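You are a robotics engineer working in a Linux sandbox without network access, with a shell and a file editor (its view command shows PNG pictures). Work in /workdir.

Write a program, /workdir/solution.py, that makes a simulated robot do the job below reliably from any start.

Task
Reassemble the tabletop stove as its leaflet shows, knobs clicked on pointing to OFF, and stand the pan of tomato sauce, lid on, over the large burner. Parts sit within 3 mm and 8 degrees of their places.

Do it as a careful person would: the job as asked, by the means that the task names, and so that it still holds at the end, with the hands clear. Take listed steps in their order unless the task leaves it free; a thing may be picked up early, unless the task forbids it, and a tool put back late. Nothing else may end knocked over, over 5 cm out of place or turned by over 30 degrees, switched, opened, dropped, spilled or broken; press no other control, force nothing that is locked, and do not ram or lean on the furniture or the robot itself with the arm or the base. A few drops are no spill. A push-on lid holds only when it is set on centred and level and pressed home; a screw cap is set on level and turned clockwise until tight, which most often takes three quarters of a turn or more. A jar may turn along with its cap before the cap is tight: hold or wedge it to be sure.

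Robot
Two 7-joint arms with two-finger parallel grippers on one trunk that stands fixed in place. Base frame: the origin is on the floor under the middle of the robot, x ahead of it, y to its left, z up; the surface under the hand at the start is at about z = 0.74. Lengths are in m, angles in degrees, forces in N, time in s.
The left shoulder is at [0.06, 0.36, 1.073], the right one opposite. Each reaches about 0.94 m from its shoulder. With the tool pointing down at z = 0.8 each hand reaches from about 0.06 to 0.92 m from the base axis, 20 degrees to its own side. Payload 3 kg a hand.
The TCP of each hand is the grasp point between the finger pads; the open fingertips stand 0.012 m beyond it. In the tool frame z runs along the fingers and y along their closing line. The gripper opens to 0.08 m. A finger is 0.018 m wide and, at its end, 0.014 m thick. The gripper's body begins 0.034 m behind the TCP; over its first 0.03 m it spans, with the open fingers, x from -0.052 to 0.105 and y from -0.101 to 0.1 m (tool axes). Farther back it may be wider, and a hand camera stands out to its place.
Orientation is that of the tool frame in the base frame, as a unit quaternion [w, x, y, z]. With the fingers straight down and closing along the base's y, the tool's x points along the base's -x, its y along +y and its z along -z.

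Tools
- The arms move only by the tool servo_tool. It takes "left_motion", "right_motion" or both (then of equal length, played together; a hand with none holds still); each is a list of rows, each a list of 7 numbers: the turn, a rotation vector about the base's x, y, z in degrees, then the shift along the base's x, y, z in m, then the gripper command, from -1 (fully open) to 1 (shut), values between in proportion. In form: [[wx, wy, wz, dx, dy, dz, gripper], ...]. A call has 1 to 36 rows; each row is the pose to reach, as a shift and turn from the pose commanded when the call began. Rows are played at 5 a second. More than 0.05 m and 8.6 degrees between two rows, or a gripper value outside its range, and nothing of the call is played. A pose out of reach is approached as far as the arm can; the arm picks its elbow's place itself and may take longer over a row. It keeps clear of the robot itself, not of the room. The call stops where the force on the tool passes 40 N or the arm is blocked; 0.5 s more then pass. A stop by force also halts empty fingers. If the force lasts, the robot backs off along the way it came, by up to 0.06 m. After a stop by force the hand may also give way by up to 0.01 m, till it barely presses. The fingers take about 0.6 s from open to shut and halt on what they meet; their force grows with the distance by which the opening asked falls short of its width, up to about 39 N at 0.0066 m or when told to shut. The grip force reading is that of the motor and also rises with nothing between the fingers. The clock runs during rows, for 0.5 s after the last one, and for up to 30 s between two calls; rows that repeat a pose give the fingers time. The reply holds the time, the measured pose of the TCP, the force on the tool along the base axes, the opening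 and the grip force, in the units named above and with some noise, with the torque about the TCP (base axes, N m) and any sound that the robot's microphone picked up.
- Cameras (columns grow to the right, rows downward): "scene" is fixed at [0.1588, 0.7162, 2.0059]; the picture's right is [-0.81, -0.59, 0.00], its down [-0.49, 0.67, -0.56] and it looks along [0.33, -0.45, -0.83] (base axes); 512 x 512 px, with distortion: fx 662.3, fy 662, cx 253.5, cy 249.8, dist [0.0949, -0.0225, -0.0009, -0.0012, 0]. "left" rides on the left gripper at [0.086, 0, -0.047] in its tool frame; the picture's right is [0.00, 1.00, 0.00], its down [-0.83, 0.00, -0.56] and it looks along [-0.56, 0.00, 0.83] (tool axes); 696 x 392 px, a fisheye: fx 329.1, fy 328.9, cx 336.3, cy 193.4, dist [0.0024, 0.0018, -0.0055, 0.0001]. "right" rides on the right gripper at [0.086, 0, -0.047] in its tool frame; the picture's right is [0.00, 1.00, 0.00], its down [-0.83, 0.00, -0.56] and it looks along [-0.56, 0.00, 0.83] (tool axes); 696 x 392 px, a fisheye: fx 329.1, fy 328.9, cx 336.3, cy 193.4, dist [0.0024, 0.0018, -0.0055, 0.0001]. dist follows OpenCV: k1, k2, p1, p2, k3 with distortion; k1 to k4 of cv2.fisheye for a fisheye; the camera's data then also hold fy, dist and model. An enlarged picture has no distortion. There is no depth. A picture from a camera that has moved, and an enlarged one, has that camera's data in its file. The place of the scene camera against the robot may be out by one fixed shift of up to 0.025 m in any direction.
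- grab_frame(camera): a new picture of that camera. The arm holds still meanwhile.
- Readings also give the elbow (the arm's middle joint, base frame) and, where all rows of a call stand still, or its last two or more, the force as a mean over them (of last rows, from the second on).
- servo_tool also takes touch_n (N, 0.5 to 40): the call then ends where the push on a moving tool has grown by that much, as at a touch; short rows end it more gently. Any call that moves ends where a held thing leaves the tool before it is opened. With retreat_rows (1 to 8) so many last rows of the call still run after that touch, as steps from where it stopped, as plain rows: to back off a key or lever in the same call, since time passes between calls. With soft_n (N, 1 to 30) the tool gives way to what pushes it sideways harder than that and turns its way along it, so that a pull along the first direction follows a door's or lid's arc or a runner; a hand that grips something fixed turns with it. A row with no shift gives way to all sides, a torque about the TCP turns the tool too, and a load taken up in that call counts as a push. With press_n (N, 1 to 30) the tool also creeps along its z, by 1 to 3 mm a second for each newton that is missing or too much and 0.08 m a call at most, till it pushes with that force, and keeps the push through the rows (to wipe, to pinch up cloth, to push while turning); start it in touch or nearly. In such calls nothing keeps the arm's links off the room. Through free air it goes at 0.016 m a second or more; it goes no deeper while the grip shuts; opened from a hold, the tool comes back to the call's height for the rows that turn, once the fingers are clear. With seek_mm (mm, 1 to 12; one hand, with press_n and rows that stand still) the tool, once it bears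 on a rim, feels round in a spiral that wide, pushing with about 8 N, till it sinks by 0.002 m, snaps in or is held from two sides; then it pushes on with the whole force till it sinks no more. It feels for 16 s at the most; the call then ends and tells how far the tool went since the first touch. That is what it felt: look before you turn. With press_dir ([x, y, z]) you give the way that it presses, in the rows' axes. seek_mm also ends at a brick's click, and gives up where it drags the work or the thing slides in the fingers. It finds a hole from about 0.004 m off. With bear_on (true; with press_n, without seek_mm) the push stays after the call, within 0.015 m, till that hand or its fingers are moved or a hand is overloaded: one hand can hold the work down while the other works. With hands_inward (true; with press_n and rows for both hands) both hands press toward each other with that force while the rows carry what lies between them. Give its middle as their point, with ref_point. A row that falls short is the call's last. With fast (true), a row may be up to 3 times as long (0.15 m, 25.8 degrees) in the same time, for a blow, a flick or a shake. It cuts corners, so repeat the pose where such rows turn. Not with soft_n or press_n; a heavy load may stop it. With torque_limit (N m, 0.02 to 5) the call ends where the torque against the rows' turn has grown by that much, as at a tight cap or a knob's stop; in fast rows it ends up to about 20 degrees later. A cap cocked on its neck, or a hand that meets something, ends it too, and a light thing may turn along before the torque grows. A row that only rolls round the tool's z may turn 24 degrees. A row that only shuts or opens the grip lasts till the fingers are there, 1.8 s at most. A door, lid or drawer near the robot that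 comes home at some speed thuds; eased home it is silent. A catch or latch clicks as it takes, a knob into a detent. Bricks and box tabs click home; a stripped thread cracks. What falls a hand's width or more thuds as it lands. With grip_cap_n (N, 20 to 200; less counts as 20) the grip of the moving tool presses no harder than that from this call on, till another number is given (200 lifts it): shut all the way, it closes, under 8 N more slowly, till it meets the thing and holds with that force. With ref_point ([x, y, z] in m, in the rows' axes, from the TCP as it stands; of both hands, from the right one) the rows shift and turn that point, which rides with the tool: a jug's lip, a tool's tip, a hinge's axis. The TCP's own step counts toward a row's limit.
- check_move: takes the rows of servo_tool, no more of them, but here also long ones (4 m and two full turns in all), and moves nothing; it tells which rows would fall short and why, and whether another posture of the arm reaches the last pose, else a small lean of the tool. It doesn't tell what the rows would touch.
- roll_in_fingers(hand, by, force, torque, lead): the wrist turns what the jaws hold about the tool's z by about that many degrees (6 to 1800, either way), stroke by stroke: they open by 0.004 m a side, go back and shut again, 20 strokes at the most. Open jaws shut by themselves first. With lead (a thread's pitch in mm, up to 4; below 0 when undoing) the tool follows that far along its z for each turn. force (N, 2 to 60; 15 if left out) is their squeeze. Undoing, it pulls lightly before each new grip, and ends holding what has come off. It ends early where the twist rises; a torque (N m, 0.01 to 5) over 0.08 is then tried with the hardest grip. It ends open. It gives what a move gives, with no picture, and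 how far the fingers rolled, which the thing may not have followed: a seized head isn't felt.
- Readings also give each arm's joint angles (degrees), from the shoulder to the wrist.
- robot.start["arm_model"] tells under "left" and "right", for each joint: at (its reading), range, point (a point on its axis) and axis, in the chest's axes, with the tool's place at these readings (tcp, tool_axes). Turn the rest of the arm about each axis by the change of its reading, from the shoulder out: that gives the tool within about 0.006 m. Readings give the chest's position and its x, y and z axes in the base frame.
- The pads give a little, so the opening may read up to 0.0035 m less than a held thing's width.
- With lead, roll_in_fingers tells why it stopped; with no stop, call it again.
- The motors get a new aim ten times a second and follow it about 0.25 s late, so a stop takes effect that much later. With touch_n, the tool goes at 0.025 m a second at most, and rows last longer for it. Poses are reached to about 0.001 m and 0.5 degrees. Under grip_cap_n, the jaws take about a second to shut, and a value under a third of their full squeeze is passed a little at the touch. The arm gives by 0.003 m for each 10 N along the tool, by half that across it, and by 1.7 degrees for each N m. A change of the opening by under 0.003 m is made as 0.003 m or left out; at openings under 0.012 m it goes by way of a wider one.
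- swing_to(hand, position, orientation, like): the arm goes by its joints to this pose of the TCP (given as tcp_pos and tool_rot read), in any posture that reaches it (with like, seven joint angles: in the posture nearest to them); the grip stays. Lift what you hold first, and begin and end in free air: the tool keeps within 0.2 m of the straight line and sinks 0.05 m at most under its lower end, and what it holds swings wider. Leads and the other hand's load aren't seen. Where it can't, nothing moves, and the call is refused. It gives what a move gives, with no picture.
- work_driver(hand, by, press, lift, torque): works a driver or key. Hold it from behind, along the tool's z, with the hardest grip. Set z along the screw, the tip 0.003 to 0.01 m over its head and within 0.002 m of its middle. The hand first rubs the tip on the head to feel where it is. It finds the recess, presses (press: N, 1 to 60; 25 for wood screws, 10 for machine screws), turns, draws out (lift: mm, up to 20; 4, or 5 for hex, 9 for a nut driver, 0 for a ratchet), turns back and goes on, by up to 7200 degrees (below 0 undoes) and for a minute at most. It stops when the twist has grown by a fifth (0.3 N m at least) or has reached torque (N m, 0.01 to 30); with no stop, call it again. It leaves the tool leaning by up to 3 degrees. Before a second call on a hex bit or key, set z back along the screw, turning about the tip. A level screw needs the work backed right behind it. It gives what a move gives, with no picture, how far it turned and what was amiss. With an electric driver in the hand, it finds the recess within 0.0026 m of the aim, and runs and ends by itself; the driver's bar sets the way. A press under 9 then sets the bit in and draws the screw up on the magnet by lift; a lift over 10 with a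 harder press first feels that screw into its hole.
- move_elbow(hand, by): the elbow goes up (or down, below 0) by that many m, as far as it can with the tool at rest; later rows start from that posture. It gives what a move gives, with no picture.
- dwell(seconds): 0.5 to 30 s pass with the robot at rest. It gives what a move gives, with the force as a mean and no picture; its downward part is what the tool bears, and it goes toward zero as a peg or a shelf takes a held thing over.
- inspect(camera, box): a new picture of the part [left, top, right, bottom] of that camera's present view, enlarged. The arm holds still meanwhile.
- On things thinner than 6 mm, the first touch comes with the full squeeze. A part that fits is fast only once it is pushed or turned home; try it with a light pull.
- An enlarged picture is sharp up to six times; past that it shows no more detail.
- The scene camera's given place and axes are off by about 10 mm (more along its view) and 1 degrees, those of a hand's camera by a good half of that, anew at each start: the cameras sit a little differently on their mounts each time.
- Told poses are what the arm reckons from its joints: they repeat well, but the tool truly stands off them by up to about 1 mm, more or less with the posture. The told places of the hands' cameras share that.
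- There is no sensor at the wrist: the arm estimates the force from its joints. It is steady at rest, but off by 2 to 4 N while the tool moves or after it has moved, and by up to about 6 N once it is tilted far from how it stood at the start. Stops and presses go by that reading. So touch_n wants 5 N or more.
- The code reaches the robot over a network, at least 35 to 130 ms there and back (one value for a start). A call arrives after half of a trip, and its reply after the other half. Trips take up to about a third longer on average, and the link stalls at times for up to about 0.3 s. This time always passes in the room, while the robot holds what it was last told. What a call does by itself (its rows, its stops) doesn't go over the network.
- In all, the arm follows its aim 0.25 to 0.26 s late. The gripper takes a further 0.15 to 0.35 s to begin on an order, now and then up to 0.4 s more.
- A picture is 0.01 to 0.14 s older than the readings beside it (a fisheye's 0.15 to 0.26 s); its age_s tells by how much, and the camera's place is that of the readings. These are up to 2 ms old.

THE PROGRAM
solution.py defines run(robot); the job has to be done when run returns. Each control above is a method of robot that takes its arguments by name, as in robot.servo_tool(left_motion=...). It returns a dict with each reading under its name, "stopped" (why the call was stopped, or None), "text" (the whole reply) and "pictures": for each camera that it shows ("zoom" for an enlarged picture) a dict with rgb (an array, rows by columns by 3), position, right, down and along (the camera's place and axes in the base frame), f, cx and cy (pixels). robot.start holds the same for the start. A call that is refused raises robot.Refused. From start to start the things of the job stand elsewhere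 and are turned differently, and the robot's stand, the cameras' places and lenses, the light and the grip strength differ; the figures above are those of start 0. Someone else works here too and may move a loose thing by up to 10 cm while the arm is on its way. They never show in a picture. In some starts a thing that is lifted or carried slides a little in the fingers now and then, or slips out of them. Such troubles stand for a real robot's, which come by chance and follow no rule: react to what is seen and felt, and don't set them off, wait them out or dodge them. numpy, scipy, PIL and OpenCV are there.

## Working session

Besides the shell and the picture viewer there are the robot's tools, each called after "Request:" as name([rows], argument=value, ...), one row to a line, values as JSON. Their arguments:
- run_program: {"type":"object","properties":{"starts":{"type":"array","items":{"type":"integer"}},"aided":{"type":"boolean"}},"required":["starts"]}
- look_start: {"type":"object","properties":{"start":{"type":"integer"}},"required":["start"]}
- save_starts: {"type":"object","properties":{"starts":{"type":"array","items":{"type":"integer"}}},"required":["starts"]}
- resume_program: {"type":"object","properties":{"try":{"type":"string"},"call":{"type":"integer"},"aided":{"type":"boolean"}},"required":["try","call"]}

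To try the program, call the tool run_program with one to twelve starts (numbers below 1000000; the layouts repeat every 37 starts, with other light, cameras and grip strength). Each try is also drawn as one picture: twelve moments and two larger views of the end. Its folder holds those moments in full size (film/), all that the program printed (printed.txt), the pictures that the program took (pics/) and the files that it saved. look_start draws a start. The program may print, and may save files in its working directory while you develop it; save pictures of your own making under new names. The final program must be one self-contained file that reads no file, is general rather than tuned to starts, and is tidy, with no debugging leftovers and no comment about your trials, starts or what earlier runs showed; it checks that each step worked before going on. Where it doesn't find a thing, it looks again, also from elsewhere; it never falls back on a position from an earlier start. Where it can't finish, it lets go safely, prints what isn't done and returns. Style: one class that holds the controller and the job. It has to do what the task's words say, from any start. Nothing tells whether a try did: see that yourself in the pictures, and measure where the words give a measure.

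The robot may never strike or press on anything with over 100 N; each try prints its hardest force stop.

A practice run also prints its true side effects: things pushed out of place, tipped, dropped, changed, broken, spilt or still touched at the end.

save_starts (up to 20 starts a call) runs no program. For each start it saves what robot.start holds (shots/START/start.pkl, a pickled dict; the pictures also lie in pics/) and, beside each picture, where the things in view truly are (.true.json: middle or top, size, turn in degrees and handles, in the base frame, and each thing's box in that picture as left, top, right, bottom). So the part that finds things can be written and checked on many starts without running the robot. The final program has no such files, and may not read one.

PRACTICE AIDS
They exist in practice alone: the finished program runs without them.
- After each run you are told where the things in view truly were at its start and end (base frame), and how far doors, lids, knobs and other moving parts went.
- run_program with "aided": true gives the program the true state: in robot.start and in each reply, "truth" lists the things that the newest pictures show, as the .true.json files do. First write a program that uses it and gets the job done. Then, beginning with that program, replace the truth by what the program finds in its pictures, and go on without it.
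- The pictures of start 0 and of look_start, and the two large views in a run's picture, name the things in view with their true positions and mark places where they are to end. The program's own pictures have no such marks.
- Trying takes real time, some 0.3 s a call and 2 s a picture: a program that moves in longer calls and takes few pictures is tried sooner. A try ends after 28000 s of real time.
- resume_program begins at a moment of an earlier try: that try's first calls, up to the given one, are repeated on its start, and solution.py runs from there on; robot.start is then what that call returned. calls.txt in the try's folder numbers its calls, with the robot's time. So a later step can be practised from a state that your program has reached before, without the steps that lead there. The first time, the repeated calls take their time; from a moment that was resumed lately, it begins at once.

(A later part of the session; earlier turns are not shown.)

```bash
cd /workdir && cat dev/lib.py dev/t_pan.py dev/t_swing.py dev/t_plan2.py dev/calls.py dev/cmd.py dev/truth.py; ls runs runs/011* ; cat runs/011*/dbg.txt 2>/dev/null || find runs -name dbg.txt
```

```text
import sys,glob,pickle,time,warnings
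sys.path.insert(0,'/workdir/dev')
from mont import mont
for _f in sorted(glob.glob('/workdir/src/[a-z]_*.py')): exec(compile(open(_f).read(),_f,'exec'))
np.set_printoptions(suppress=True,precision=3,linewidth=220)
def oldview(f,mount=MOUNT,gap=0.08):
    d=pickle.load(open(f,'rb')); t,R=d['pose']; H=np.eye(4); H[:3,:3]=R@np.diag([-1,1,-1]); H[:3,3]=t
    return view_of(list(d['pictures'].values())[0],H,mount,gap)
def draw(v,items,others=(),gamma=0.7,flip=True,text=''):
    im=((v.rgb[...,::-1]/255.)**gamma*255).astype(np.uint8).copy()
    for k,(s,p) in enumerate(items):
        P,_=outline(v,s,p,others)
        for q in project(v,P): cv2.circle(im,tuple(int(round(x*8)) for x in q),10 if v.lens is None else 3,[(0,255,0),(255,0,255),(255,255,0)][k%3],-1,cv2.LINE_AA,3)
    if flip: im=im[::-1,::-1].copy()
    cv2.putText(im,text,(4,22),0,0.7,(0,255,255),2)
    return im
def show(p): return np.r_[p[:3,3]*1000,np.degrees(np.arctan2(p[1,0],p[0,0])),tilt_of(p)].round(2)
def survey_of(d):
    s=pickle.load(open(d+'/survey.pkl','rb')); V=[]
    for h in s['views']:
        for v in s['views'][h]:
            v.image=view_of(dict(rgb=v.rgb,f=1,cx=0,cy=0),v.hand,MOUNT,0.08).image; V.append(v)
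    return V,s
from t_plan import *
def setup(n):
    T=tposes(n); stove=[p for k,p in T if k=='stove'][0]; CL=clut(n)
    sh=[(STOVE,stove)]+[(SHAPES[k],stove@l) for k,l in order()]+[(SHAPES[k],p) for k,p in T if k=='lid']
    return stove,[p for k,p in T if k=='pan'][0],relief(sh,CL)
def rng(h,x,y,z,maps):
    yaws=np.arange(-180,180,5); g=GRIPS['pan'][0]
    c,_=effort(h,frame(x,y,z,yaws)@g.poses[0],g.width,maps)
    ok=np.isfinite(c); out=[]
    for k in range(len(yaws)):
        if ok[k] and not ok[k-1]:
            e=k
            while ok[(e+1)%len(yaws)]: e+=1
            out.append((int(yaws[k]),int(yaws[e%len(yaws)])))
    return out if not ok.all() else 'all'
if __name__=='__main__':
  for n in range(0,37,2):
    stove,pan,maps=setup(n); tg=stove@frame(0.028,0.145,0.052,110)
    print(n,show(pan)[[0,1,3]].round(),'R',rng('right',*pan[:3,3],maps),'| target',show(tg)[[0,1,3]].round(),'R',rng('right',*tg[:3,3],maps),'L',rng('left',*tg[:3,3],maps))
  stove,pan,maps=setup(1)
  for x,y in STOPOVERS+[(0.38,0),(0.38,0.1),(0.5,0.25),(0.6,0.22),(0.5,-0.47)]: print(x,y,'R',rng('right',x,y,TABLE,maps),'L',rng('left',x,y,TABLE,maps))
  for y in (0,-0.145): p=stove@frame(0.028,y,0.052); print('stand',y,'R',rng('right',*p[:3,3],maps),'L',rng('left',*p[:3,3],maps))
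from t_pan import *
for n in range(37):
    T=tposes(n); stove=[p for k,p in T if k=='stove'][0]; CL=clut(n); pan=[p for k,p in T if k=='pan'][0]
    sh=[(STOVE,stove)]+[(SHAPES[k],stove@l) for k,l in order()]+[(SHAPES[k],p) for k,p in T if k=='lid']
    maps=relief(sh,CL); m2=relief(sh+[(SHAPES['pan'],pan)],CL); g=GRIPS['pan'][0]
    turns=np.arange(-60,61,3); c=effort('right',pan@frame(yaw=turns)@g.poses[0],g.width,maps)[0]+abs(turns)/60
    t=turns[c.argmin()]; o=plan_swing(pan,t,maps,m2) if t else Record(cost=0,dbg='')
    print(n,show(pan)[[0,1,3]].round(),t,round(c.min(),1),round(o.cost,1),np.round(getattr(o,'dbg',0) or 0,2))
from t_plan import *
for n in map(int,sys.argv[1:]):
    T=tposes(n); stove=[p for k,p in T if k=='stove'][0]; CL=clut(n)
    parts=[Record(kind=k,pose=p,done=False) for k,p in T if k!='stove']
    for kind,local in order():
        c=[p for p in parts if p.kind==kind and not p.done]
        if not c: continue
        best=None
        for p in c:
            maps=relief([(STOVE,stove)]+[(SHAPES[q.kind],q.pose) for q in parts if q is not p],CL)
            o=plan_carry(kind,p.pose,stove@local,maps)
            if best is None or o.cost<best[0].cost: best=(o,p,maps)
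        o,p,maps=best
        if o.cost>5:
            turns=frame(yaw=np.arange(0,360,SYMMETRY.get(kind,10))); msg=''
            for h,g in product(HANDS,GRIPS[kind]):
                tk=p.pose@turns@g.poses[:,None]; e=effort(h,tk,g.width,maps)[0]+g.cost[:,None]
                i=np.unravel_index(e.argmin(),e.shape)
                if e[i]<99: msg+=f" {h[0]}: {e[i]:.1f} n={np.isfinite(e).sum()} {stance_of(tk[i])[3:].round()} sl {posture(h,tk[i]).slack:.1f}"
                elif (posture(h,tk).slack>0).sum(): msg+=f" {h[0]}: none ({(posture(h,tk).slack>0).sum()})"
            print(n,kind,f'{o.cost:.1f}',show(p.pose)[[0,1,3]].round(),msg)
        p.pose=stove@local; p.done=True
import pickle,sys,numpy as np
np.set_printoptions(suppress=True,precision=4,linewidth=200)
st,log=pickle.load(open(sys.argv[1]+'/log.pkl','rb'))
for i in map(int,sys.argv[2:]):
    n,kw,r=log[i-1]; print('---',i,n,{k:(v if 'motion' not in k else (len(v),np.round(v[-1],4).tolist())) for k,v in kw.items()})
    print('\n'.join(l for l in r.get('text','').split('\n') if not any(w in l for w in('joint','elbow','chest','tool_rot','truth')))[:900])
from lib import *
st,log=pickle.load(open(sys.argv[1]+'/log.pkl','rb')); a,b=int(sys.argv[2]),int(sys.argv[3])
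def P(r,h):
    w,x,y,z=r[f'{h}_tool_rot']; return np.array(r[f'{h}_tcp_pos']),Rotation.from_quat([x,y,z,w])
C={h:P(st,h) for h in HANDS}
for i,(n,kw,r) in enumerate(log,1):
    for h in HANDS:
        if f'{h}_motion' in kw:
            row=np.array(kw[f'{h}_motion'][-1]); C[h]=(C[h][0]+row[3:6],Rotation.from_rotvec(row[:3],degrees=True)*C[h][1])
            p,R=P(r,h); touched=r['stopped'] or 'a touch' in r['text']
            if touched: C[h]=(p,R)
            if a<=i<=b: print(i,h[0],len(kw[f'{h}_motion']),'move',(row[3:6]*1000).round(1),row[:3].round(1),'err',((p-C[h][0])*1000).round(1),(R*C[h][1].inv()).as_rotvec(degrees=True).round(2),'F',r[f'{h}_contact_force'],'TOUCH' if touched else '')
import json,glob,pickle,numpy as np
def truth(n):
    out={}
    for f in glob.glob(f'/workdir/shots/{n}/pics/*.true.json'):
        for t in json.load(open(f))['things']: out[(t['name'],tuple(t['centre']))]=t
    return list(out.values())
runs:
003_start0
004_start0
005_start1
006_start1
007_start1
008_start27
009_start111
009_start112
009_start113
010_start1
011_start1

runs/011_start1:
calls.txt
dbg.txt
film
film.png
log.pkl
pics
printed.txt
solution.py
[21] right calibrated [ 586.9 -126.6  789.5    0.4    0. ] 0.51 [0.83, 0.8, 0.83, 0.83, 0.81, 0.81]
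[40] left calibrated [ 586.4 -126.6  790.2    0.3    0. ] 0.6 [0.82, 0.78, 0.82, 0.79, 0.77, 0.78]
[40] found large cap [ 787.6 -137.9  739.1    0.     0. ] 0.9 0.65
[40] found lid [ 684.6 -444.8  739.4    0.     0. ] 0.86 0.65
[40] found medium cap [ 770.1 -238.4  739.2    0.     0. ] 0.91 0.64
[40] found knob [ 566.1 -452.5  738.9  -14.8    0. ] 0.86 0.63
[40] found knob [ 552.2 -390.5  738.6   40.9    0. ] 0.88 0.63
[40] found small cap [ 793.8 -308.6  739.4    0.     0. ] 0.89 0.61
[40] found knob [ 482.1 -460.3  738.6   69.5    0. ] 0.88 0.6
[40] found tube [736.6  36.5 740.2   0.    0. ] 0.73 0.48
[40] found stand [611.2 185.3 739.6   5.9   0. ] 0.89 0.41
[40] found stand [568.1 348.9 739.8   2.4   0. ] 0.87 0.38
[40] found stand [833.  190.  739.9  20.6   0. ] 0.88 0.38
[40] found tube [825.6 -66.9 740.3   0.    0. ] 0.67 0.38
[40] found large crown [718.  334.4 740.6  15.7   0. ] 0.72 0.35
[40] found tube [781.6  75.9 740.4  -0.    0. ] 0.63 0.35
[40] found small crown [743.  435.9 740.4  36.1   0. ] 0.71 0.33
[40] found pan [ 897.2 -440.5  739.  -107.2    0.1] 0.65 0.27
[40] found medium crown [908.7 326.9 740.3 -34.6   0. ] 0.71 0.25
[40] 80s tube [781.6  75.9 740.    0.    0. ] -> place left [-140.    4.] [   0.614   -0.127    0.821 -139.66     4.   ] 0.9
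[43]    above [780.8  75.8 739.5   0.    0. ] 0.82 81
[44]    short -0.2 off [-0.1  0. ] push 0.8
[45]    close [781.1  76.  739.8   0.    0.1] 0.93 81 off [-0.5  0.1  0.5]
[46]    gap 0.0133 of 0.014
[50]    hold [0.2 0.1 0. ] [ 0.  -0.1 -0. ] 0.88 52
[50]    base [ 0.3  0.1 -0.1] 0.75 278
[52]    hold [ 0.2  0.  -0.1] [-0.2  1.3 -0.1] 0.8 52
[52]    base [-0.1  0.   0.2] 0.76 458
[53]    short -0.0 off [-0.  -0.1] push 3.0
[57]    base [0.  0.1 0.1] 0.73 262
[57]    CHECK tube [0.4 0.3 0. ] [ 0.6 -0.3 -0. ] 0.85 61
[57] 133s tube [736.6  36.5 740.   -0.    0. ] -> place right [180.  -0.] [   0.615   -0.271    0.821 -179.697    0.   ] 1.1
[62]    above [736.7  37.1 739.3  -0.    0. ] 0.8 81
[63]    short 0.2 off [-0.3 -0.3] push 1.2
[64]    close [736.8  37.1 739.3  -0.    0.1] 0.92 81 off [-0.4 -0.4 -0.2]
[65]    gap 0.0132 of 0.014
[69]    hold [ 0.4 -0.1 -0.2] [ 0.  -0.2  0. ] 0.9 53
[69]    base [ 0.8  0.  -1.1] 0.82 231
[71]    hold [-0.1 -0.  -0. ] [ 0.   0.4 -0. ] 0.83 53
[71]    base [-0.1 -0.1  0. ] 0.75 407
[72]    short 0.2 off [ 0.3 -0.4] push 3.9
[76]    base [-0.3  0.1  0. ] 0.77 228
[76]    CHECK tube [0.9 0.1 0.1] [ 0.2 -0.6 -0. ] 0.87 61
[76] 170s tube [825.6 -66.9 740.   -0.    0. ] -> place right [150.  25.] [  0.614   0.02    0.822 140.192  25.028] 1.8
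[79]    above [825.8 -66.3 739.7   0.    0. ] 0.86 81
[80]    short -0.1 off [-0.2 -0.7] push 1.1
[81]    close [825.5 -66.5 738.9  -0.    0.1] 0.92 81 off [ 0.6 -0.4 -0.6]
[83]    gap 0.0134 of 0.014
[87]    hold [-0.1 -0.   0.3] [-0.4 -0.  -1.3] 0.89 49
[87]    base [-0.9 -0.4  0.1] 0.81 199
[89]    hold [ 0. -0. -0.] [0.2 0.1 0.5] 0.92 49
[89]    base [-0.  -0.   0.1] 0.81 367
[90]    short -0.3 off [-0.4  0.2] push 2.2
[94]    base [-0.2 -0.1  0. ] 0.83 233
[94]    CHECK tube [ 0.2 -0.2  0.3] [-0.2 -0.5 -0. ] 0.85 61
[94] 194s large crown [718.  334.4 740.   15.7   0. ] -> place left [56.  4.] [ 0.614  0.019  0.819 40.278  4.03 ] 1.0
[98]    gone stand 210 0.1
[98] TROUBLE something has been moved
[100] found stand [910.3 219.2 739.   18.    0. ] 0.9 0.47
[100] 208s large crown [718.  334.4 740.   15.7   0. ] -> place left [56.  4.] [ 0.614  0.019  0.819 40.278  4.03 ] 1.0
[102]    above [717.9 334.8 740.1  15.5   0. ] 0.7 346
[103]    short 0.4 off [0.1 0.7] push -0.8
[104]    close [717.7 334.7 740.2  15.6   0.1] 0.75 312 off [-0.8 -0.3 -0.4]
[106]    gap 0.0594 of 0.06
[110]    hold [-0.6 -0.1 -0. ] [0.2 0.4 0. ] 0.68 302
[110]    base [-0.5  0.3  0.5] 0.74 238
[112]    hold [-0.1 -0.   0. ] [ 0.   0.2 -0.1] 0.66 301
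[112]    base [-0.1  0.1  0.2] 0.66 428
[113]    short 1.3 off [ 0.5 -0.5] push 4.9
[117]    base [-0.2  0.1  0.4] 0.71 138
[117]    CHECK large crown [ 0.5 -0.2  0.8] [ 0.2  0.  -0.3] 0.61 314
[117] 235s small crown [743.  435.9 740.   36.1   0. ] -> stopover left [36. -0.] [ 0.4    0.26   0.754  0.383 -0.   ] 1.4
[120]    above [743.  436.1 740.3  35.8   0. ] 0.67 261
[121]    short 0.1 off [-0.2  0.1] push 2.1
[122]    close [742.6 436.1 740.3  36.    0.1] 0.78 236 off [-0.2  0.  -0.1]
[123]    gap 0.0394 of 0.04
[128]    hold [-0.2  0.  -0. ] [0.1 0.  0.1] 0.75 213
[129]    short 0.4 off [0.1 0.2] push 6.9
[130]    eased 0.4 3.8
[133] 262s small crown [400.  260.  740.    0.4   0. ] -> place right [ 0. -0.] [ 0.615 -0.271  0.82   0.383  0.002] 0.9
[137]    above [400.8 259.9 739.5   0.3   0. ] 0.65 261
[138]    short -0.7 off [-0.6  0.2] push 0.3
[139]    close [400.9 259.9 739.    0.3   0.1] 0.78 240 off [ 0.7 -0.2  0.3]
[140]    gap 0.0394 of 0.04
[144]    hold [-0.1 -0.1  0.6] [ 0.  -0.1 -0.3] 0.69 222
[144]    base [ 0.8  0.  -1.5] 0.84 228
[146]    hold [-0.1 -0.   0. ] [-0.1  0.  -0. ] 0.69 222
[146]    base [ 0.2 -0.1 -0.1] 0.75 423
[147]    short 1.2 off [1.3 0. ] push 7.5
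[148]    eased 1.2 4.9
[152]    base [-0.  -0.3  0.4] 0.79 159
[152]    CHECK small crown [1.2 0.3 0.9] [-0.1  0.3 -0.2] 0.63 226
[152] 297s medium crown [908.7 326.9 740.  -34.6   0. ] -> stopover left [135.  35.] [  0.373  -0.299   0.757 170.443  35.   ] 6.0
[156]    above [908.5 327.5 740.4 -34.8   0. ] 0.8 290
[157]    short -0.3 off [0.3 0.1] push 1.6
[158]    close [908.5 327.4 740.5 -34.8   0.1] 0.81 248 off [-0.2  0.2  0.3]
[159]    gap 0.0486 of 0.05
[166]    hold [ 0.1  0.1 -0.1] [-0.1 -0.1  0.1] 0.77 238
[167]    short 0.6 off [ 0.7 -0.5] push 5.4
[170] 341s medium crown [ 380.  -300.   740.     0.4    0. ] -> place left [0. 4.] [ 0.616 -0.127  0.819  0.443  3.997] 0.9
[173]    above [ 379.8 -300.3  740.2    0.1    0. ] 0.62 306
[174]    short -0.3 off [0.3 0.2] push -0.4
[175]    close [ 380.1 -300.5  740.5    0.1    0. ] 0.77 279 off [-0.2 -0.4  0.6]
[176]    gap 0.0494 of 0.05
[180]    hold [ 0.   0.  -0.3] [-0.2 -0.1 -0. ] 0.66 270
[180]    base [-0.1  0.3  0.7] 0.75 237
[182]    hold [-0.1 -0.   0.1] [-0.   0.2  0.1] 0.64 270
[182]    base [-0.2 -0.   0. ] 0.66 435
[183]    ! stopped in row 9 (left hand): the force on the tool changed by as much as was asked; the commanded pose now lies on the row's line, as far along as the tool got None
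[183]    short 18.4 off [ 0.5 -0.4] push -2.4
[183] TROUBLE the medium crown does not go home
Traceback (most recent call last):
  File "solution.py", line 1162, in run
    _run(Logged())
    ~~~~^^^^^^^^^^
  File "solution.py", line 1134, in run
    StoveJob(robot).run()
    ~~~~~~~~~~~~~~~~~~~^^
  File "solution.py", line 1125, in run
    self.put(place, plan)
    ~~~~~~~~^^^^^^^^^^^^^
  File "solution.py", line 1049, in put
    raise Trouble(f"the {part.kind} does not go home")
<run_path>.Trouble: the medium crown does not go home
```

View /workdir/start0/pics/000_scene.png

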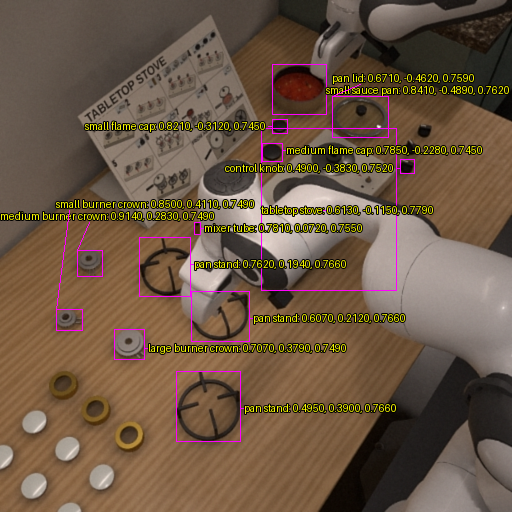

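```bash
cd /workdir && ls view | head -80; cat runs/011_start1/printed.txt | head -30; cat dev/t_plan.py; cat dev/t_find.py | head -20
```

```text
a.png
b.png
in run
    StoveJob(robot).run()
    ~~~~~~~~~~~~~~~~~~~^^
  File "solution.py", line 1125, in run
    self.put(place, plan)
    ~~~~~~~~^^^^^^^^^^^^^
  File "solution.py", line 1049, in put
    raise Trouble(f"the {part.kind} does not go home")
<run_path>.Trouble: the medium crown does not go home

from t_find import *
V,s=survey_of('runs/009_start111')
sh=[(STOVE[:1],s['stove']['right'])]+[(SHAPES[k],p) for k,p in tposes(0) if k!='stove']
CL0=clutter(V,sh); CL0[:,:560]=0
FEET=pickle.load(open('dev/feet.pkl','rb'))
def clut(n):
    x,y=MAP_CORNER[:,None,None]+CELL*np.indices(MAP_SHAPE); f=FEET[n]; f1=f[1] if f[1]>0.82 else f[0]
    d=x-(f[0]+(f1-f[0])*(y+0.25)/0.15*0.7)
    return np.maximum(CL0,np.where((d>0)&(y>-0.335)&(y<0.14),np.clip(d*2.15,0.025,0.29),0))
SEAT={'tube':3,'crown':15,'cap':29,'knob':2,'stand':0}
def order():
    for k in ('tube','crown','cap','knob','stand'):
        for size,(r,y) in SIZES.items():
            yield (f'{size} {k}' if k in('crown','cap') else k), frame((SPINDLE_X if k=='knob' else BURNER_X)*MM,y*MM,SEAT[k]*MM)
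if __name__=='__main__':
  for n in map(int,sys.argv[1:]):
    T=tposes(n); stove=[p for k,p in T if k=='stove'][0]
    parts=[Record(kind=k,pose=p,done=False) for k,p in T if k!='stove']; CL=clut(n); line=[]; t0=time.time()
    for kind,local in order():
        c=[p for p in parts if p.kind==kind and not p.done]
        if not c: continue
        best=None
        for p in c:
            maps=relief([(STOVE,stove)]+[(SHAPES[q.kind],q.pose) for q in parts if q is not p],CL)
            o=plan_carry(kind,p.pose,stove@local,maps)
            if best is None or o.cost<best[0].cost: best=(o,p)
        o,p=best; p.pose=stove@local; p.done=True
        nm=kind[0]+kind.split()[-1][:2]
        line.append(f"{nm}:{o.hand[0]}{stance_of(o.put)[4]:.0f}/{o.cost:.1f}" if o.cost<99 else f"{nm}:XXX")
    print(n,' '.join(line),f'{time.time()-t0:.0f}s',flush=True)
from lib import *
from truth import truth
import re
def tkind(n):
    return {'mixer tube':'tube','pan stand':'stand','small sauce pan':'pan','pan lid':'lid','control knob':'knob'}.get(n,n.replace('burner ','').replace('flame ',''))
def tposes(n):
    out=[]
    for t in truth(n):
        k=tkind(t['name']); c=np.array(t['centre'])
        if k=='tabletop stove': out.append(('stove',frame(c[0],c[1],0.79,t['yaw']+90))); continue
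        if k=='pan': p=frame(c[0],c[1],TABLE,t['yaw'])@frame(-0.0545)
        elif 'crown' in k: p=frame(c[0],c[1],TABLE,t['yaw']+90)@frame(0.0045)
        else: p=frame(c[0],c[1],TABLE,t['yaw']+90)
        out.append((k,p))
    return out
if __name__=='__main__':
  for d in sys.argv[1:]:
    V,s=survey_of(d); n=int(re.findall(r'start(\d+)',d)[0])%37
    T=tposes(n); sh=[(STOVE[:1],s['stove']['right'])]
    for kind in LOOKS:
```

View /workdir/runs/011_start1/film.png

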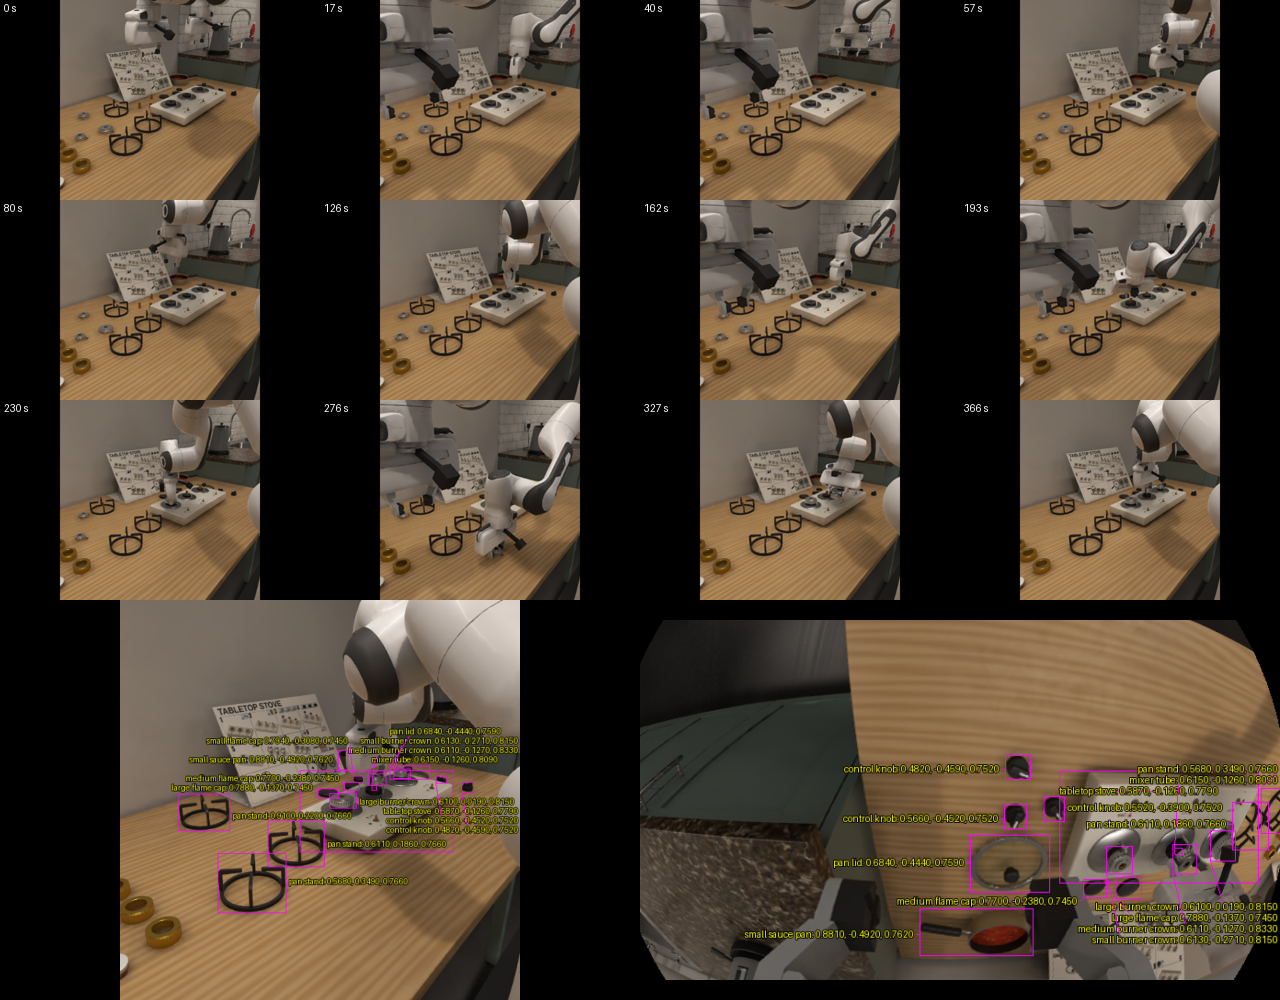

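```bash
cd /workdir && for r in 003_start0 004_start0 005_start1 006_start1 007_start1 008_start27; do echo "== $r"; wc -l runs/$r/calls.txt; head -c 1500 runs/$r/printed.txt | cut -c1-220 | head -24; done; tail -45 runs/007_start1/solution.py
```

```text
== 003_start0
11 runs/003_start0/calls.txt
['tabletop stove', 'mixer tube', 'large burner crown', 'large flame cap', 'pan stand', 'mixer tube', 'medium burner crown', 'medium flame cap', 'pan stand', 'mixer tube', 'small burner crown', 'small flame cap', 'pan sta
time_s: 1.7
left_tcp_pos: [0.5088, 0.2889, 1.0499]
left_tool_rot: [0.001, 0.0, 1.0, 0.001]
left_contact_force: [1.1, 0.8, 1.3]
left_moment: [-0.24, 0.16, -0.07]
left_finger_gap: 0.08
left_grip_force: 0.0
left_joint angles: [3.6, -14.7, 5.2, 138.1, 1.5, 56.5, 7.9]
left_elbow: [0.0589, 0.353, 1.4001]
right_tcp_pos: [0.6994, -0.1201, 1.0198]
right_tool_rot: [0.301, 0.001, 0.954, -0.002]
right_contact_force: [-3.0, 0.2, 1.7]
right_moment: [-0.08, 0.0, -0.06]
right_finger_gap: 0.08
right_grip_force: 0.0
right_joint angles: [20.8, 15.8, -1.2, 116.1, -37.5, 18.4, 52.6]
right_elbow: [0.2149, -0.303, 1.3553]
right joints allow a turn about the tool's z of: [130.0, -270.0]
chest position: [0.0, -0.0001, 1.073]
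chest axes: [[1.0, 0.0001, -0.0001], [-0.0001, 1.0, -0.0001], [0.0001, 0.0001, 1.0]]
dict_keys(['stopped', 'text', 'time_s', 'left_tcp_pos', 'left_tool_rot', 'left_contact_force', 'left_moment', 'left_finger_gap', 'left_grip_force', 'left_joint angles', 'left_elbow', 'right_tcp_pos', 'right_tool_rot', 'r
== 004_start0
59 runs/004_start0/calls.txt
short 0.16929610353069724 [ 0.49  -0.383  0.752] 0 25
refused knob_a [np.float64(148.1691870488444), 0, np.float64(265.80711799731307), np.float64(-194.75686090985766)] -194 is not a number from 0 to 392
short 0.0863112578707897 [ 0.49  -0.383  0.752] 0 0
short 0.07828559840198027 [ 0.49  -0.383  0.752] 0 -30
short 0.14185431939167964 [ 0.671 -0.462  0.759] 0 0
short 0.0330384593150448 [ 0.671 -0.462  0.759] 0 -35
short 0.21342343573517683 [ 0.841 -0.489  0.762] 0 0
== 005_start1
76 runs/005_start1/calls.txt
left go [0.5 0.5 1. ] 0 0 err [-0.1  0.4  0.1] [ 0.    0.   -0.11] [-3.7, -9.5, -13.9, 140.5, -3.0, 48.9, -15.5] F [0.0, 0.7, -0.6] gap 0.08 0.1 None
right go [ 0.5328 -0.126   0.9437] 0 0 err [-0.3 -0.3  0. ] [0. 0. 0.] [17.3, 6.7, 9.0, 130.7, -1.6, 42.7, 27.4] F [-0.7, -0.4, 0.7] gap 0.08 0.0 None
right go [ 0.4795 -0.126   1.0622] 0 0 err [-0.3 -0.5 -0.4] [0. 0. 0.] [18.4, -11.0, 10.4, 132.3, 2.3, 58.6, 27.4] F [-0.5, 0.9, -0.2] gap 0.08 0.1 None
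right go [ 0.5478 -0.126   0.9297] 0 20 err [0.4 0.7 0.4] [-0.19  0.04  0.27] [15.8, 19.1, 8.0, 112.5, 5.5, 67.1, 20.6] F [0.7, -0.3, 0.0] gap 0.08 0.1 None
right go [ 0.4742 -0.126   0.9606] 0 -15 err [ 0.1 -0.5 -0.1] [0.45 0.18 0.06] [19.3, -6.9, 10.7, 149.0, -13.4, 25.3, 41.6] F [-0.2, 0.2, -1.4] gap 0.08 0.1 None
right go [ 0.5264 -0.1134  0.971 ] -50 0 err [-0.1  0.6 -0.1] [-0.16  0.2   0.1 ] [16.9, 4.2, 11.1, 129.3, -1.1, 46.8, 78.6] F [-1.9, -0.7, 0.5] gap 0.08 0.0 None
right go [ 0.5356 -0.1096  0.971 ] -85 0 err [ 0.1  0.1 -0. ] [-0.15 -0.33 -0.06] [18.4, 5.6, 9.5, 127.6, -1.6, 46.7, 114.1] F [-1.0, -0.6, -0.7] gap 0.08 0.0 None
right go [ 0.5264 -0.1386  0.971 ] 50 0 err [ 0.3 -0.9  0.5] [ 0.05 -0.1  -0.2 ] [12.2, 2.2, 13.1, 131.9, -0.8, 45.8, -23.9] F [-0.2, 1.4, -0.1] gap 0.08 0.1 None
right go [ 0.5399 -0.1422  0.971 ] 100 0 err [ 0.1  0.  -0.4] [-0.07 -0.09  0.23] [10.5, 4.0, 14.0, 129.7, -1.5, 46.3, -74.7] F [-0.9, 0.6, -0.8] gap 0.08 0.1 None
right go [ 0.5513 -0.1342  0.971 ] 150 0 err [-0.1  0.2 -0.2] [-0.03 -0.1
== 006_start1
86 runs/006_start1/calls.txt
done
== 007_start1
42 runs/007_start1/calls.txt
rel [0 0 0] 0.03 {} -> [0.  0.1 0. ] [ 0.552  -0.3897  0.8199] [-0.001, -0.357, 0.934, -0.002] F [-0.9, 0.0, 0.0] gap 0.0304 0.1 t 1.6 {}
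rel [0 0 0] 0.03 {} -> [0. 0. 0.] [ 0.552  -0.3897  0.8199] [-0.001, -0.357, 0.934, -0.002] F [-0.9, 0.1, 0.0] gap 0.0304 0.1 t 1.1 {}
rel [0.3 0.  0. ] 0.03 {} -> [0. 0. 0.] [ 0.552  -0.3897  0.8199] [-0.001, -0.357, 0.934, -0.002] F [-0.8, 0.1, 0.1] gap 0.0304 0.2 t 1.2 {}
rel [0.3 0.  0. ] 0.03 {} -> [0. 0. 0.] [ 0.552  -0.3897  0.8199] [-0.001, -0.357, 0.934, -0.002] F [-0.8, 0.0, 0.2] gap 0.0304 0.0 t 1.2 {}
rel [0.3 0.  0. ] 0.03 {} -> [ 0.8  0.6 -0.1] [ 0.5528 -0.3891  0.8198] [-0.001, -0.357, 0.934, -0.002] F [-1.4, -0.2, 0.1] gap 0.0304 0.1 t 1.1 {}
rel [-0.3  0.   0. ] 0.03 {} -> [ 0.  -0.1  0.1] [ 0.5528 -0.3892  0.8199] [-0.001, -0.357, 0.934, -0.002] F [-1.3, -0.2, 0.1] gap 0.0304 0.1 t 1.2 {}
rel [-0.3  0.   0. ] 0.03 {} -> [-0.7 -0.3  0.2] [ 0.5521 -0.3895  0.8201] [-0.001, -0.357, 0.934, -0.002] F [-0.8, -0.3, 0.1] gap 0.0304 0.2 t 1.1 {}
rel [-0.3  0.   0. ] 0.03 {} -> [0. 0. 0.] [ 0.5521 -0.3895  0.8201] [-0.001, -0.357, 0.934, -0.002] F [-0.8, -0.3, -0.1] gap 0.0304 0.1 t 1.2 {}
rel [0.  0.5 0. ] 0.03 {} -> [0. 0. 0.] [ 0.5521 -0.3895  0.8201] [-0.001, -0.357, 0.934, -0.002] F [-0.8, -0.4, 0.0] gap 0.0304 0.0 t 1.1 {}
rel [ 0.  -0.5  0. ] 0.03 {} -> [0. 0. 0.] [ 0.5521 -0.3895  0.8201] [-0.001, -0.357, 0.934, -0.002] F [-0.9, -0.4, 0.0] gap 0.0304 0.0 t 1.2 {}
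rel [0 0 0] 0 {} -> [0.  0.  0.1] [ 0.5517 -0.3899  0.7657] [0
== 008_start27
40 runs/008_start27/calls.txt
left go [0.4  0.5  1.05] 0 0 err [ 0.2  0.3 -0.3] [-5.3, -31.9, -16.4, 152.0, -9.9, 59.3, -14.1] F [0.5, -0.2, 0.1] gap 0.0799 0.1 None
right go [ 0.7  -0.5   0.95] -91 0 err [ 0.1  0.2 -0.1] [0.7, 26.4, -14.6, 101.3, 8.1, 53.4, 73.3] F [-0.2, 0.8, -0.6] gap 0.0799 0.2 None
right go [ 0.8162 -0.5535  0.854 ] -91 0 err [-0.7 -0.1 -0.3] [-7.3, 59.5, -12.2, 58.7, 11.7, 62.7, 72.3] F [0.0, 1.2, -0.9] gap 0.04 0.0 None
    small sauce pan [0.817, -0.507, 0.763] -91.0 tilt 0 [0.74, 0.786]
right go [ 0.8162 -0.5535  0.774 ] -91 0 err [0.1 0.3 0.7] [-8.1, 68.4, -11.3, 54.1, 12.2, 58.6, 72.0] F [0.2, 0.2, -1.5] gap 0.04 0.1 None
    small sauce pan [0.817, -0.507, 0.763] -91.0 tilt 0 [0.74, 0.786]
[0.24, 0.09, -1.61]
right go [ 0.8162 -0.5535  0.774 ] -91 0 err [1.  0.1 0.6] [-8.2, 68.7, -11.3, 53.6, 12.2, 58.7, 72.3] F [-2.1, 0.7, 2.1] gap 0.02 32.9 None
    small sauce pan [0.818, -0.507, 0.762] -91.0 tilt 0 [0.74, 0.785]
right go [ 0.8162 -0.5535  0.778 ] -91 0 err [-0.4 -0.7 -2.9] [-8.1, 68.1, -11.4, 54.7, 12.3, 58.1, 72.2] F [0.3, 0.2, -5.6] gap 0.02 32.5 None
[-0.11, 0.23, 0.15] [0.79, 0.24, -4.96]
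    small sauce pan [0.817, -0.508, 0.763] -91.0 tilt 0 [0.74, 0.786]
right go [ 0.8162 -0.5535  0.782 ] -91 0 err [0.  0.4 0.7] [-8.1, 67.4, -11.3, 54.7, 12.3, 59.1, 72.2] F [1.1, 0.1, -4.1] gap 0.02 33.2 None
[-0.17, 0.2, -0.14] [0.84, 0.36, -4.39]
    small sauce pan [0.817, -0.507, 0.768] -91.0 tilt 3 [0.739, 0.797]
right go [ 0.8162 -0.5535  0.786 ] -91 0 err [ 0.1  0.1 -0.1] [-8
        e=np.linalg.norm(s.pose(h)[0]-p)
        if e>0.003: print('short',e,P,yaw,pitch)
    def go(s,h,p,yaw,pitch=0,g=None,hold=4,**kw):
        if not hasattr(s,'ang'): s.ang={'left':np.zeros(2),'right':np.zeros(2)}
        p0,R0=s.pose(h); a0=s.ang[h]; a1=np.array([yaw,pitch],float); d=np.array(p)-p0
        if g is not None: s.g[h]=g
        n=int(max(1,np.ceil(np.linalg.norm(d)/0.045),np.ceil(np.linalg.norm(a1-a0)/8)))
        rows=[[*Rot.from_matrix(down(*(a0+(a1-a0)*k/n))@R0.T).as_rotvec(degrees=True),*(d*k/n),s.g[h]] for k in range(1,n+1)]
        rows+=[rows[-1]]*hold
        r=s.upd(s.r.servo_tool(**{h+'_motion':[[float(x) for x in r] for r in rows]},**kw)); s.ang[h]=a1
        p1,R1=s.pose(h)
        if r["stopped"] or np.linalg.norm(p1-p)>0.002 or getattr(s,"verbose",0): print(h,"go",np.round(p,4),yaw,pitch,"err",np.round((p1-p)*1000,1),r[h+"_joint angles"],"F",r[h+"_contact_force"],"gap",r[h+"_finger_gap"],r[h+"_grip_force"],r["stopped"])
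        return r
    def see(s,h,P,dist,yaw=0,pitch=0,off=0):
        R=down(yaw,pitch); a=np.radians(34.2-off)
        d=R@np.array([-np.sin(a),0,np.cos(a)])
        return s.go(h,np.array(P)-d*dist-R@np.array([0.086,0,-0.047]),yaw,pitch)
def run(robot):
    b=B(robot); h='right'
    b.go('left',[0.4,0.5,1.05],0)
    def rel(d,g=None,hold=2,n=1,**kw):
        if g is not None: b.g[h]=g/0.04*-1+1
        rows=[[0,0,0,*[float(x)*k/n for x in d],b.g[h]] for k in range(1,n+1)]; rows+=[rows[-1]]*hold
        p0=b.pose(h)[0]; t0=b.st['time_s']
        r=b.upd(robot.servo_tool(**{h+'_motion':rows},**kw))
        extra={k:v for k,v in r.items() if not k.startswith(('left','right','chest','text','truth','pictures','time_s')) and v is not None}
        print('rel',np.round(np.array(d)*1000,2),g,kw,'->',np.round((b.pose(h)[0]-p0)*1000,1),b.pose(h)[0],r[h+'_tool_rot'],'F',r[h+'_contact_force'],'gap',r[h+'_finger_gap'],r[h+'_grip_force'],'t',round(r['time_s']-t0,1),extra)
        return r
    b.go(h,[0.552,-0.3896,0.82],42)
    for d in ([0,0,0],[0,0,0],[0.0003,0,0],[0.0003,0,0],[0.0003,0,0],[-0.0003,0,0],[-0.0003,0,0],[-0.0003,0,0],[0,0.0005,0],[0,-0.0005,0]): rel(d,0.03)
    b.go(h,[0.552,-0.3896,0.766],42); b.frame(h,'k0'); b.zoom(h,[0.552,-0.3896,0.755],0.03,'k1')
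    rel([0,0,0],0,hold=0); b.zoom(h,[0.552,-0.3896,0.755],0.03,'k2'); p0=b.pose(h)[0]; off=np.array([0.5519,-0.3896,0])-p0
    b.go(h,[0.552,-0.3896,0.86],42)
    S=np.array([0.5139,-0.2720,0.84])
    b.go(h,S+[0,0,0.02],0.45);b.go(h,S,0.45); b.frame(h,'k3'); b.zoom(h,S-[0,0,0.025],0.04,'k4')
    rel(S-[0,0,0.008]-b.pose(h)[0]); rel((S-b.pose(h)[0])*[1,1,0])
    for k in range(9): 
        r=rel([0,0,-0.003],touch_n=25)
        if r['stopped'] or r[h+'_contact_force'][2]>25: break
    print(r['text'])
    rel([0,0,0]); rel([0,0,0],0.025,hold=0); rel([0,0,0.04],n=2); b.zoom(h,S-[0,0,0.035],0.04,'k5')
    b.go(h,[0.45,-0.2,0.9],0); b.go(h,[0.42,-0.2,0.77],0,g=1)
    rel([0,0,-0.025],n=5,touch_n=6); rel([0,0,0]); rel([0,0,0.03])
    b.go(h,[0.45,-0.2,0.9],0)
    print('done')
```

```bash
cd /workdir && cut -c1-260 runs/008_start27/printed.txt | tail -n +14 | head -50; tail -32 runs/008_start27/solution.py; cut -c1-250 runs/007_start1/printed.txt | sed -n 11,45p
```

```text
[-0.17, 0.2, -0.14] [0.84, 0.36, -4.39]
    small sauce pan [0.817, -0.507, 0.768] -91.0 tilt 3 [0.739, 0.797]
right go [ 0.8162 -0.5535  0.786 ] -91 0 err [ 0.1  0.1 -0.1] [-8.0, 66.9, -11.4, 55.2, 12.2, 59.0, 72.1] F [-0.5, 0.5, -4.4] gap 0.02 32.8 None
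[-0.24, -0.01, -0.08] [-0.26, 0.74, -4.25]
    small sauce pan [0.817, -0.508, 0.77] -91.0 tilt 4 [0.739, 0.802]
right go [ 0.8162 -0.5535  0.794 ] -91 0 err [ 0.  -0.2  0.7] [-8.0, 65.6, -11.3, 56.4, 12.4, 58.7, 71.9] F [0.2, 0.3, -3.8] gap 0.02 33.3 None
[-0.17, -0.02, -0.01] [0.27, 0.42, -4.15]
    small sauce pan [0.817, -0.509, 0.776] -91.0 tilt 7 [0.738, 0.815]
right go [ 0.8162 -0.5535  0.804 ] -91 0 err [-0.1 -0.1  0.4] [-7.9, 64.9, -11.6, 56.2, 12.0, 60.1, 71.8] F [-0.6, 1.2, -4.8] gap 0.02 33.1 None
[-0.22, 0.14, -0.12] [-0.57, 1.19, -4.74]
    small sauce pan [0.816, -0.51, 0.783] -91.0 tilt 11 [0.737, 0.829]
[-0.63, 1.29, -4.53] [-0.17, 0.13, -0.12]
    small sauce pan [0.816, -0.51, 0.783] -91.0 tilt 11 [0.738, 0.829]
slow [0.816, -0.5538, 0.9137] [-0.003, 0.711, 0.703, -0.001] [-7.4, 55.7, -12.5, 56.5, 11.0, 69.1, 72.0] [-0.2, 0.2, -5.7] [-0.28, 0.07, -0.12] None None
    small sauce pan [0.816, -0.523, 0.876] -90.0 tilt 35 [0.785, 0.967]
slow [0.6207, -0.3502, 0.915] [0.0, -0.088, 0.996, 0.0] [-4.3, 14.5, 5.4, 124.6, -2.0, 40.9, -7.6] [1.0, 1.3, -5.6] [0.07, -0.2, -0.14] None None
    small sauce pan [0.59, -0.355, 0.877] 10.0 tilt 35 [0.786, 0.967]
slow [0.3593, -0.3495, 0.9138] [0.001, 0.82, -0.572, 0.002] [1.0, -27.7, 1.4, 173.3, 0.7, 34.3, -108.5] [0.7, 0.4, -6.5] [0.36, 0.15, -0.17] None None
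    small sauce pan [0.37, -0.379, 0.876] 110.0 tilt 35 [0.786, 0.966]
left go [0.4  0.05 0.85] -90 0 err [0.3 0.  0.1] [36.0, 9.8, 5.9, 145.3, -2.1, 24.8, -46.2] F [-1.4, 2.1, 0.0] gap 0.0799 0.0 None
refused side [np.float64(240.39497116118085), np.float64(425.86114756074744), np.float64(417.84165084890174), 392] 425 is not a number from 0 to 392
slow [0.4002, -0.1994, 0.914] [0.001, 0.82, -0.572, 0.001] [11.9, -13.0, 14.5, 159.8, 5.5, 32.9, -88.7] [0.7, 0.4, -5.1] [0.32, 0.39, -0.08] None None
refused side2 [np.float64(233.9059034246354), np.float64(393.54218570462365), np.float64(476.69745114300724), 392] 393 is not a number from 0 to 392
    small sauce pan [0.411, -0.229, 0.876] 110.0 tilt 35 [0.786, 0.966]
slow [0.3995, -0.2004, 0.7919] [0.006, 0.82, -0.573, 0.009] [13.5, 12.1, 8.2, 158.6, -17.2, 9.9, -71.6] [-0.6, 1.0, -0.1] [-0.06, 0.09, 0.01] None None
    small sauce pan [0.415, -0.244, 0.774] 110.0 tilt 6 [0.739, 0.809]
slow [0.3999, -0.2, 0.7853] [0.006, 0.819, -0.574, 0.009] [15.1, 13.7, 6.4, 158.1, -18.7, 8.8, -70.1] [-1.7, 1.2, -0.4] [-0.2, 0.13, -0.23] None None
slow [0.4002, -0.2002, 0.7796] [0.007, 0.818, -0.575, 0.009] [15.9, 14.9, 5.4, 157.7, -19.4, 8.1, -69.4] [-2.7, -0.2, -0.8] [-0.4, -0.04, -0.41] None None
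slow [0.3999, -0.1997, 0.7769] [0.006, 0.819, -0.574, 0.009] [16.5, 15.5, 4.7, 157.6, -19.9, 7.5, -69.1] [-1.8, 0.7, 0.0] [-0.29, -0.02, -0.18] None None
slow [0.4001, -0.1999, 0.7758] [0.006, 0.819, -0.574, 0.008] [16.2, 15.7, 5.0, 157.6, -19.8, 7.2, -69.3] [-2.3, -0.6, 5.7] [-0.23, 0.11, -0.16] None None
    small sauce pan [0.416, -0.245, 0.762] 110.0 tilt 0 [0.74, 0.785]
right go [ 0.4   -0.2    0.774] 110 0 err [ 0.4 -0.2 -3.5] [11.5, 17.1, 8.9, 157.5, -17.7, 5.8, -72.9] F [0.1, -0.2, -1.7] gap 0.04 0.1 None
    small sauce pan [0.416, -0.245, 0.762] 110.0 tilt 0 [0.74, 0.785]
right go [ 0.4 -0.2  0.9] 110 0 err [-0.5  0.   0.3] [3.9, -11.2, 23.1, 160.4, 9.0, 30.1, -91.1] F [0.2, 0.8, -0.6] gap 0.04 0.0 None
done
        return s.go(h,np.array(P)-d*dist-R@np.array([0.086,0,-0.047]),yaw,pitch)
def run(robot):
    b=B(robot); h='right'; b.verbose=1
    def tr(r,names=('small sauce pan',)):
        for t in r.get('truth',[]):
            if t['name'] in names: print('   ',t['name'],t['centre'],t['yaw'],'tilt',t['tilt'],t['foot_top_z'])
    def look(n):
        r=b.frame(h,n); tr(r)
    b.go('left',[0.4,0.5,1.05],0)
    G=np.array([0.8162,-0.5535,0.774])
    b.go(h,[0.7,-0.5,0.95],-91); b.go(h,G+[0,0,0.08],-91,g=0); look('p0'); b.go(h,G,-91); look('p1')
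    print(robot.dwell(seconds=1)['right_mean force'])
    b.go(h,G,-91,g=1); look('p2')
    for dz in (0.004,0.008,0.012,0.02,0.03):
        r=b.go(h,G+[0,0,dz],-91); print(r['right_moment'],r.get('right_mean force')); look(f'p3_{int(dz*1000)}')
    r=robot.dwell(seconds=5); print(r['right_mean force'],r['right_moment']); look('p4')
    def slow(p,yaw,n):
        p0=b.pose(h)[0]; y0=b.ang[h][0]; R0=b.pose(h)[1]; rows=[]
        for k in range(1,n+1):
            s=0.5-0.5*np.cos(np.pi*k/n)
            rows.append([0,0,float((yaw-y0)*s),*[float(x) for x in (np.array(p)-p0)*s],1])
        r=b.upd(robot.servo_tool(right_motion=rows)); b.ang[h]=np.array([yaw,0.]); print('slow',r['right_tcp_pos'],r['right_tool_rot'],r['right_joint angles'],r['right_contact_force'],r['right_moment'],r['stopped'],r.get('heard'))
    slow(G+[0,0,0.14],-91,12); look('p5')
    slow([0.62,-0.35,0.914],10,30); look('p6')
    slow([0.36,-0.35,0.914],110,30); look('p7')
    b.go('left',[0.4,0.05,0.85],-90); b.zoom('left',[0.39,-0.42,0.9],0.15,'side')
    slow([0.40,-0.2,0.914],110,10); b.zoom('left',[0.42,-0.27,0.9],0.15,'side2'); look('p8')
    slow([0.40,-0.2,0.79],110,16); look('p9')
    for z in (0.785,0.78,0.777,0.774):
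        slow([0.40,-0.2,z],110,3)
    look('p10'); b.go(h,[0.40,-0.2,0.774],110,g=0); look('p11'); b.go(h,[0.40,-0.2,0.9],110)
    print('done')
rel [0 0 0] 0 {} -> [0.  0.  0.1] [ 0.5517 -0.3899  0.7657] [0.002, -0.357, 0.934, 0.001] F [-0.7, 1.1, 0.8] gap 0.0112 28.3 t 1.3 {}
rel [ 0.2  0.  -8. ] None {} -> [ 0.2 -0.1 -8.1] [ 0.5139 -0.2721  0.8319] [0.002, -0.003, 1.0, -0.001] F [-0.7, 0.5, 0.1] gap 0.0112 27.7 t 1.3 {}
rel [0.  0.1 0. ] None {} -> [0.  0.  0.1] [ 0.5139 -0.2721  0.832 ] [0.002, -0.003, 1.0, -0.001] F [-0.6, 0.7, 0.3] gap 0.0112 27.7 t 1.1 {}
rel [ 0.  0. -3.] None {'touch_n': 25} -> [-0.1  0.1 -2.8] [ 0.5138 -0.272   0.8292] [0.002, -0.003, 1.0, -0.001] F [-0.1, 0.8, 0.5] gap 0.0112 28.0 t 1.2 {}
rel [ 0.  0. -3.] None {'touch_n': 25} -> [-0.1  0.2 -3.8] [ 0.5137 -0.2718  0.8254] [0.002, -0.003, 1.0, -0.001] F [0.0, 0.3, 0.5] gap 0.0112 28.5 t 1.1 {}
rel [ 0.  0. -3.] None {'touch_n': 25} -> [ 0.3 -0.1 -2. ] [ 0.514  -0.2719  0.8234] [0.002, -0.003, 1.0, -0.001] F [-0.1, 0.3, 0.7] gap 0.0112 28.2 t 1.2 {}
rel [ 0.  0. -3.] None {'touch_n': 25} -> [-0.4  0.  -3.8] [ 0.5136 -0.2719  0.8196] [0.002, -0.003, 1.0, -0.001] F [-0.3, 0.4, 1.1] gap 0.0112 28.7 t 1.1 {}
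rel [ 0.  0. -3.] None {'touch_n': 25} -> [ 0.5 -0.1 -0.9] [ 0.5141 -0.272   0.8187] [0.002, -0.003, 1.0, -0.001] F [-1.3, 0.1, 5.9] gap 0.0112 28.3 t 1.2 {}
rel [ 0.  0. -3.] None {'touch_n': 25} -> [ 0.1 -0.1 -0.2] [ 0.5142 -0.2721  0.8185] [0.002, -0.003, 1.0, -0.002] F [-4.4, -0.7, 13.2] gap 0.0112 28.3 t 1.2 {}
rel [ 0.  0. -3.] None {'touch_n': 25} -> [-0.5 -0.2 -0.9] [ 0.5137 -0.2723  0.8176] [0.004, -0.002, 1.0, -0.002] F [-6.1, -3.7, 19.1] gap 0.0112 27.7 t 1.1 {'heard': 'snap'}
rel [ 0.  0. -3.] None {'touch_n': 25} -> [0. 0. 0.] [ 0.5137 -0.2723  0.8176] [0.004, -0.002, 1.0, -0.001] F [-11.6, -3.7, 27.0] gap 0.0112 27.4 t 1.2 {}
time_s: 38.9
left_tcp_pos: [0.3989, 0.5005, 1.0501]
left_tool_rot: [0.0, 0.001, 1.0, 0.0]
left_contact_force: [-0.7, 2.0, 0.3]
left_mean force: [-0.75, 1.85, 0.23]
left_moment: [-0.18, -0.11, -0.06]
left_finger_gap: 0.08
left_grip_force: 0.2
left_joint angles: [-5.6, -32.0, -16.1, 152.1, -9.9, 59.4, -14.4]
left_elbow: [-0.0421, 0.373, 1.3829]
right_tcp_pos: [0.5137, -0.2723, 0.8176]
right_tool_rot: [0.004, -0.002, 1.0, -0.001]
right_contact_force: [-11.6, -3.7, 27.0]
right_mean force: [-11.44, -3.72, 26.93]
right_moment: [0.04, 0.07, 0.31]
right_finger_gap: 0.0112
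right_grip_force: 27.4
right_joint angles: [10.9, 15.4, 0.0, 144.4, -0.6, 19.8, 11.2]
right_elbow: [0.2211, -0.329, 1.3559]
right joints allow a turn about the tool's z of: [150.0, -260.0]
chest position: [-0.0008, -0.0, 1.073]
chest axes: [[1.0, 0.0, 0.0007], [0.0, 1.0, -0.0001], [-0.0007, 0.0001, 1.0]]
rel [0 0 0] None {} -> [-0.1  0.   0. ] [ 0.5136 -0.2723  0.8176] [0.004, -0.002, 1.0, -0.001] F [-11.4, -3.7, 26.8] gap 0.0112 28.0 t 1.1 {}
rel [0 0 0] 0.025 {} -> [0. 0. 0.] [ 0.5136 -0.2723  0.8176] [0.004, -0.002, 1.0, -0.001] F [-0.1, 0.7, 0.9] gap 0.0252 0.0 t 2.0 {}
```

```bash
cd /workdir && cp -r src bak/src_1530 && tail -3 runs/011_start1/calls.txt | cut -c1-200 && cat > solution.py <<'EOF'
import numpy as np
def run(robot):
    def rep(r,tag):
        print(tag, r['time_s'], r['left_tcp_pos'], r['left_tool_rot'], r['left_contact_force'], r['left_finger_gap'], r.get('stopped'), r.get('heard'))
    rep(robot.start,'start')
    r=robot.servo_tool(left_motion=[[0,0,0,0,0,0,1]]*3, press_n=9, seek_mm=2.5, press_dir=[0,0,-1])
    rep(r,'seek'); print([l for l in r['text'].split('\n') if not l.startswith(('left','right','chest','truth'))]); print([k for k in r if not k.startswith(('left','right','chest'))])
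    r=robot.servo_tool(left_motion=[[0,0,0,0,0,0,1]]*3); rep(r,'still')
    r=robot.grab_frame(camera='left')
    for t in r.get('truth',[]):
        if 'crown' in t['name'] or 'tube' in t['name'] or 'stove' in t['name']: print(t['name'],t['centre'],t['yaw'],t['tilt'])
EOF
```

```text
181 363.4 s servo_tool
182 363.5 s inspect
183 366.0 s servo_tool
```

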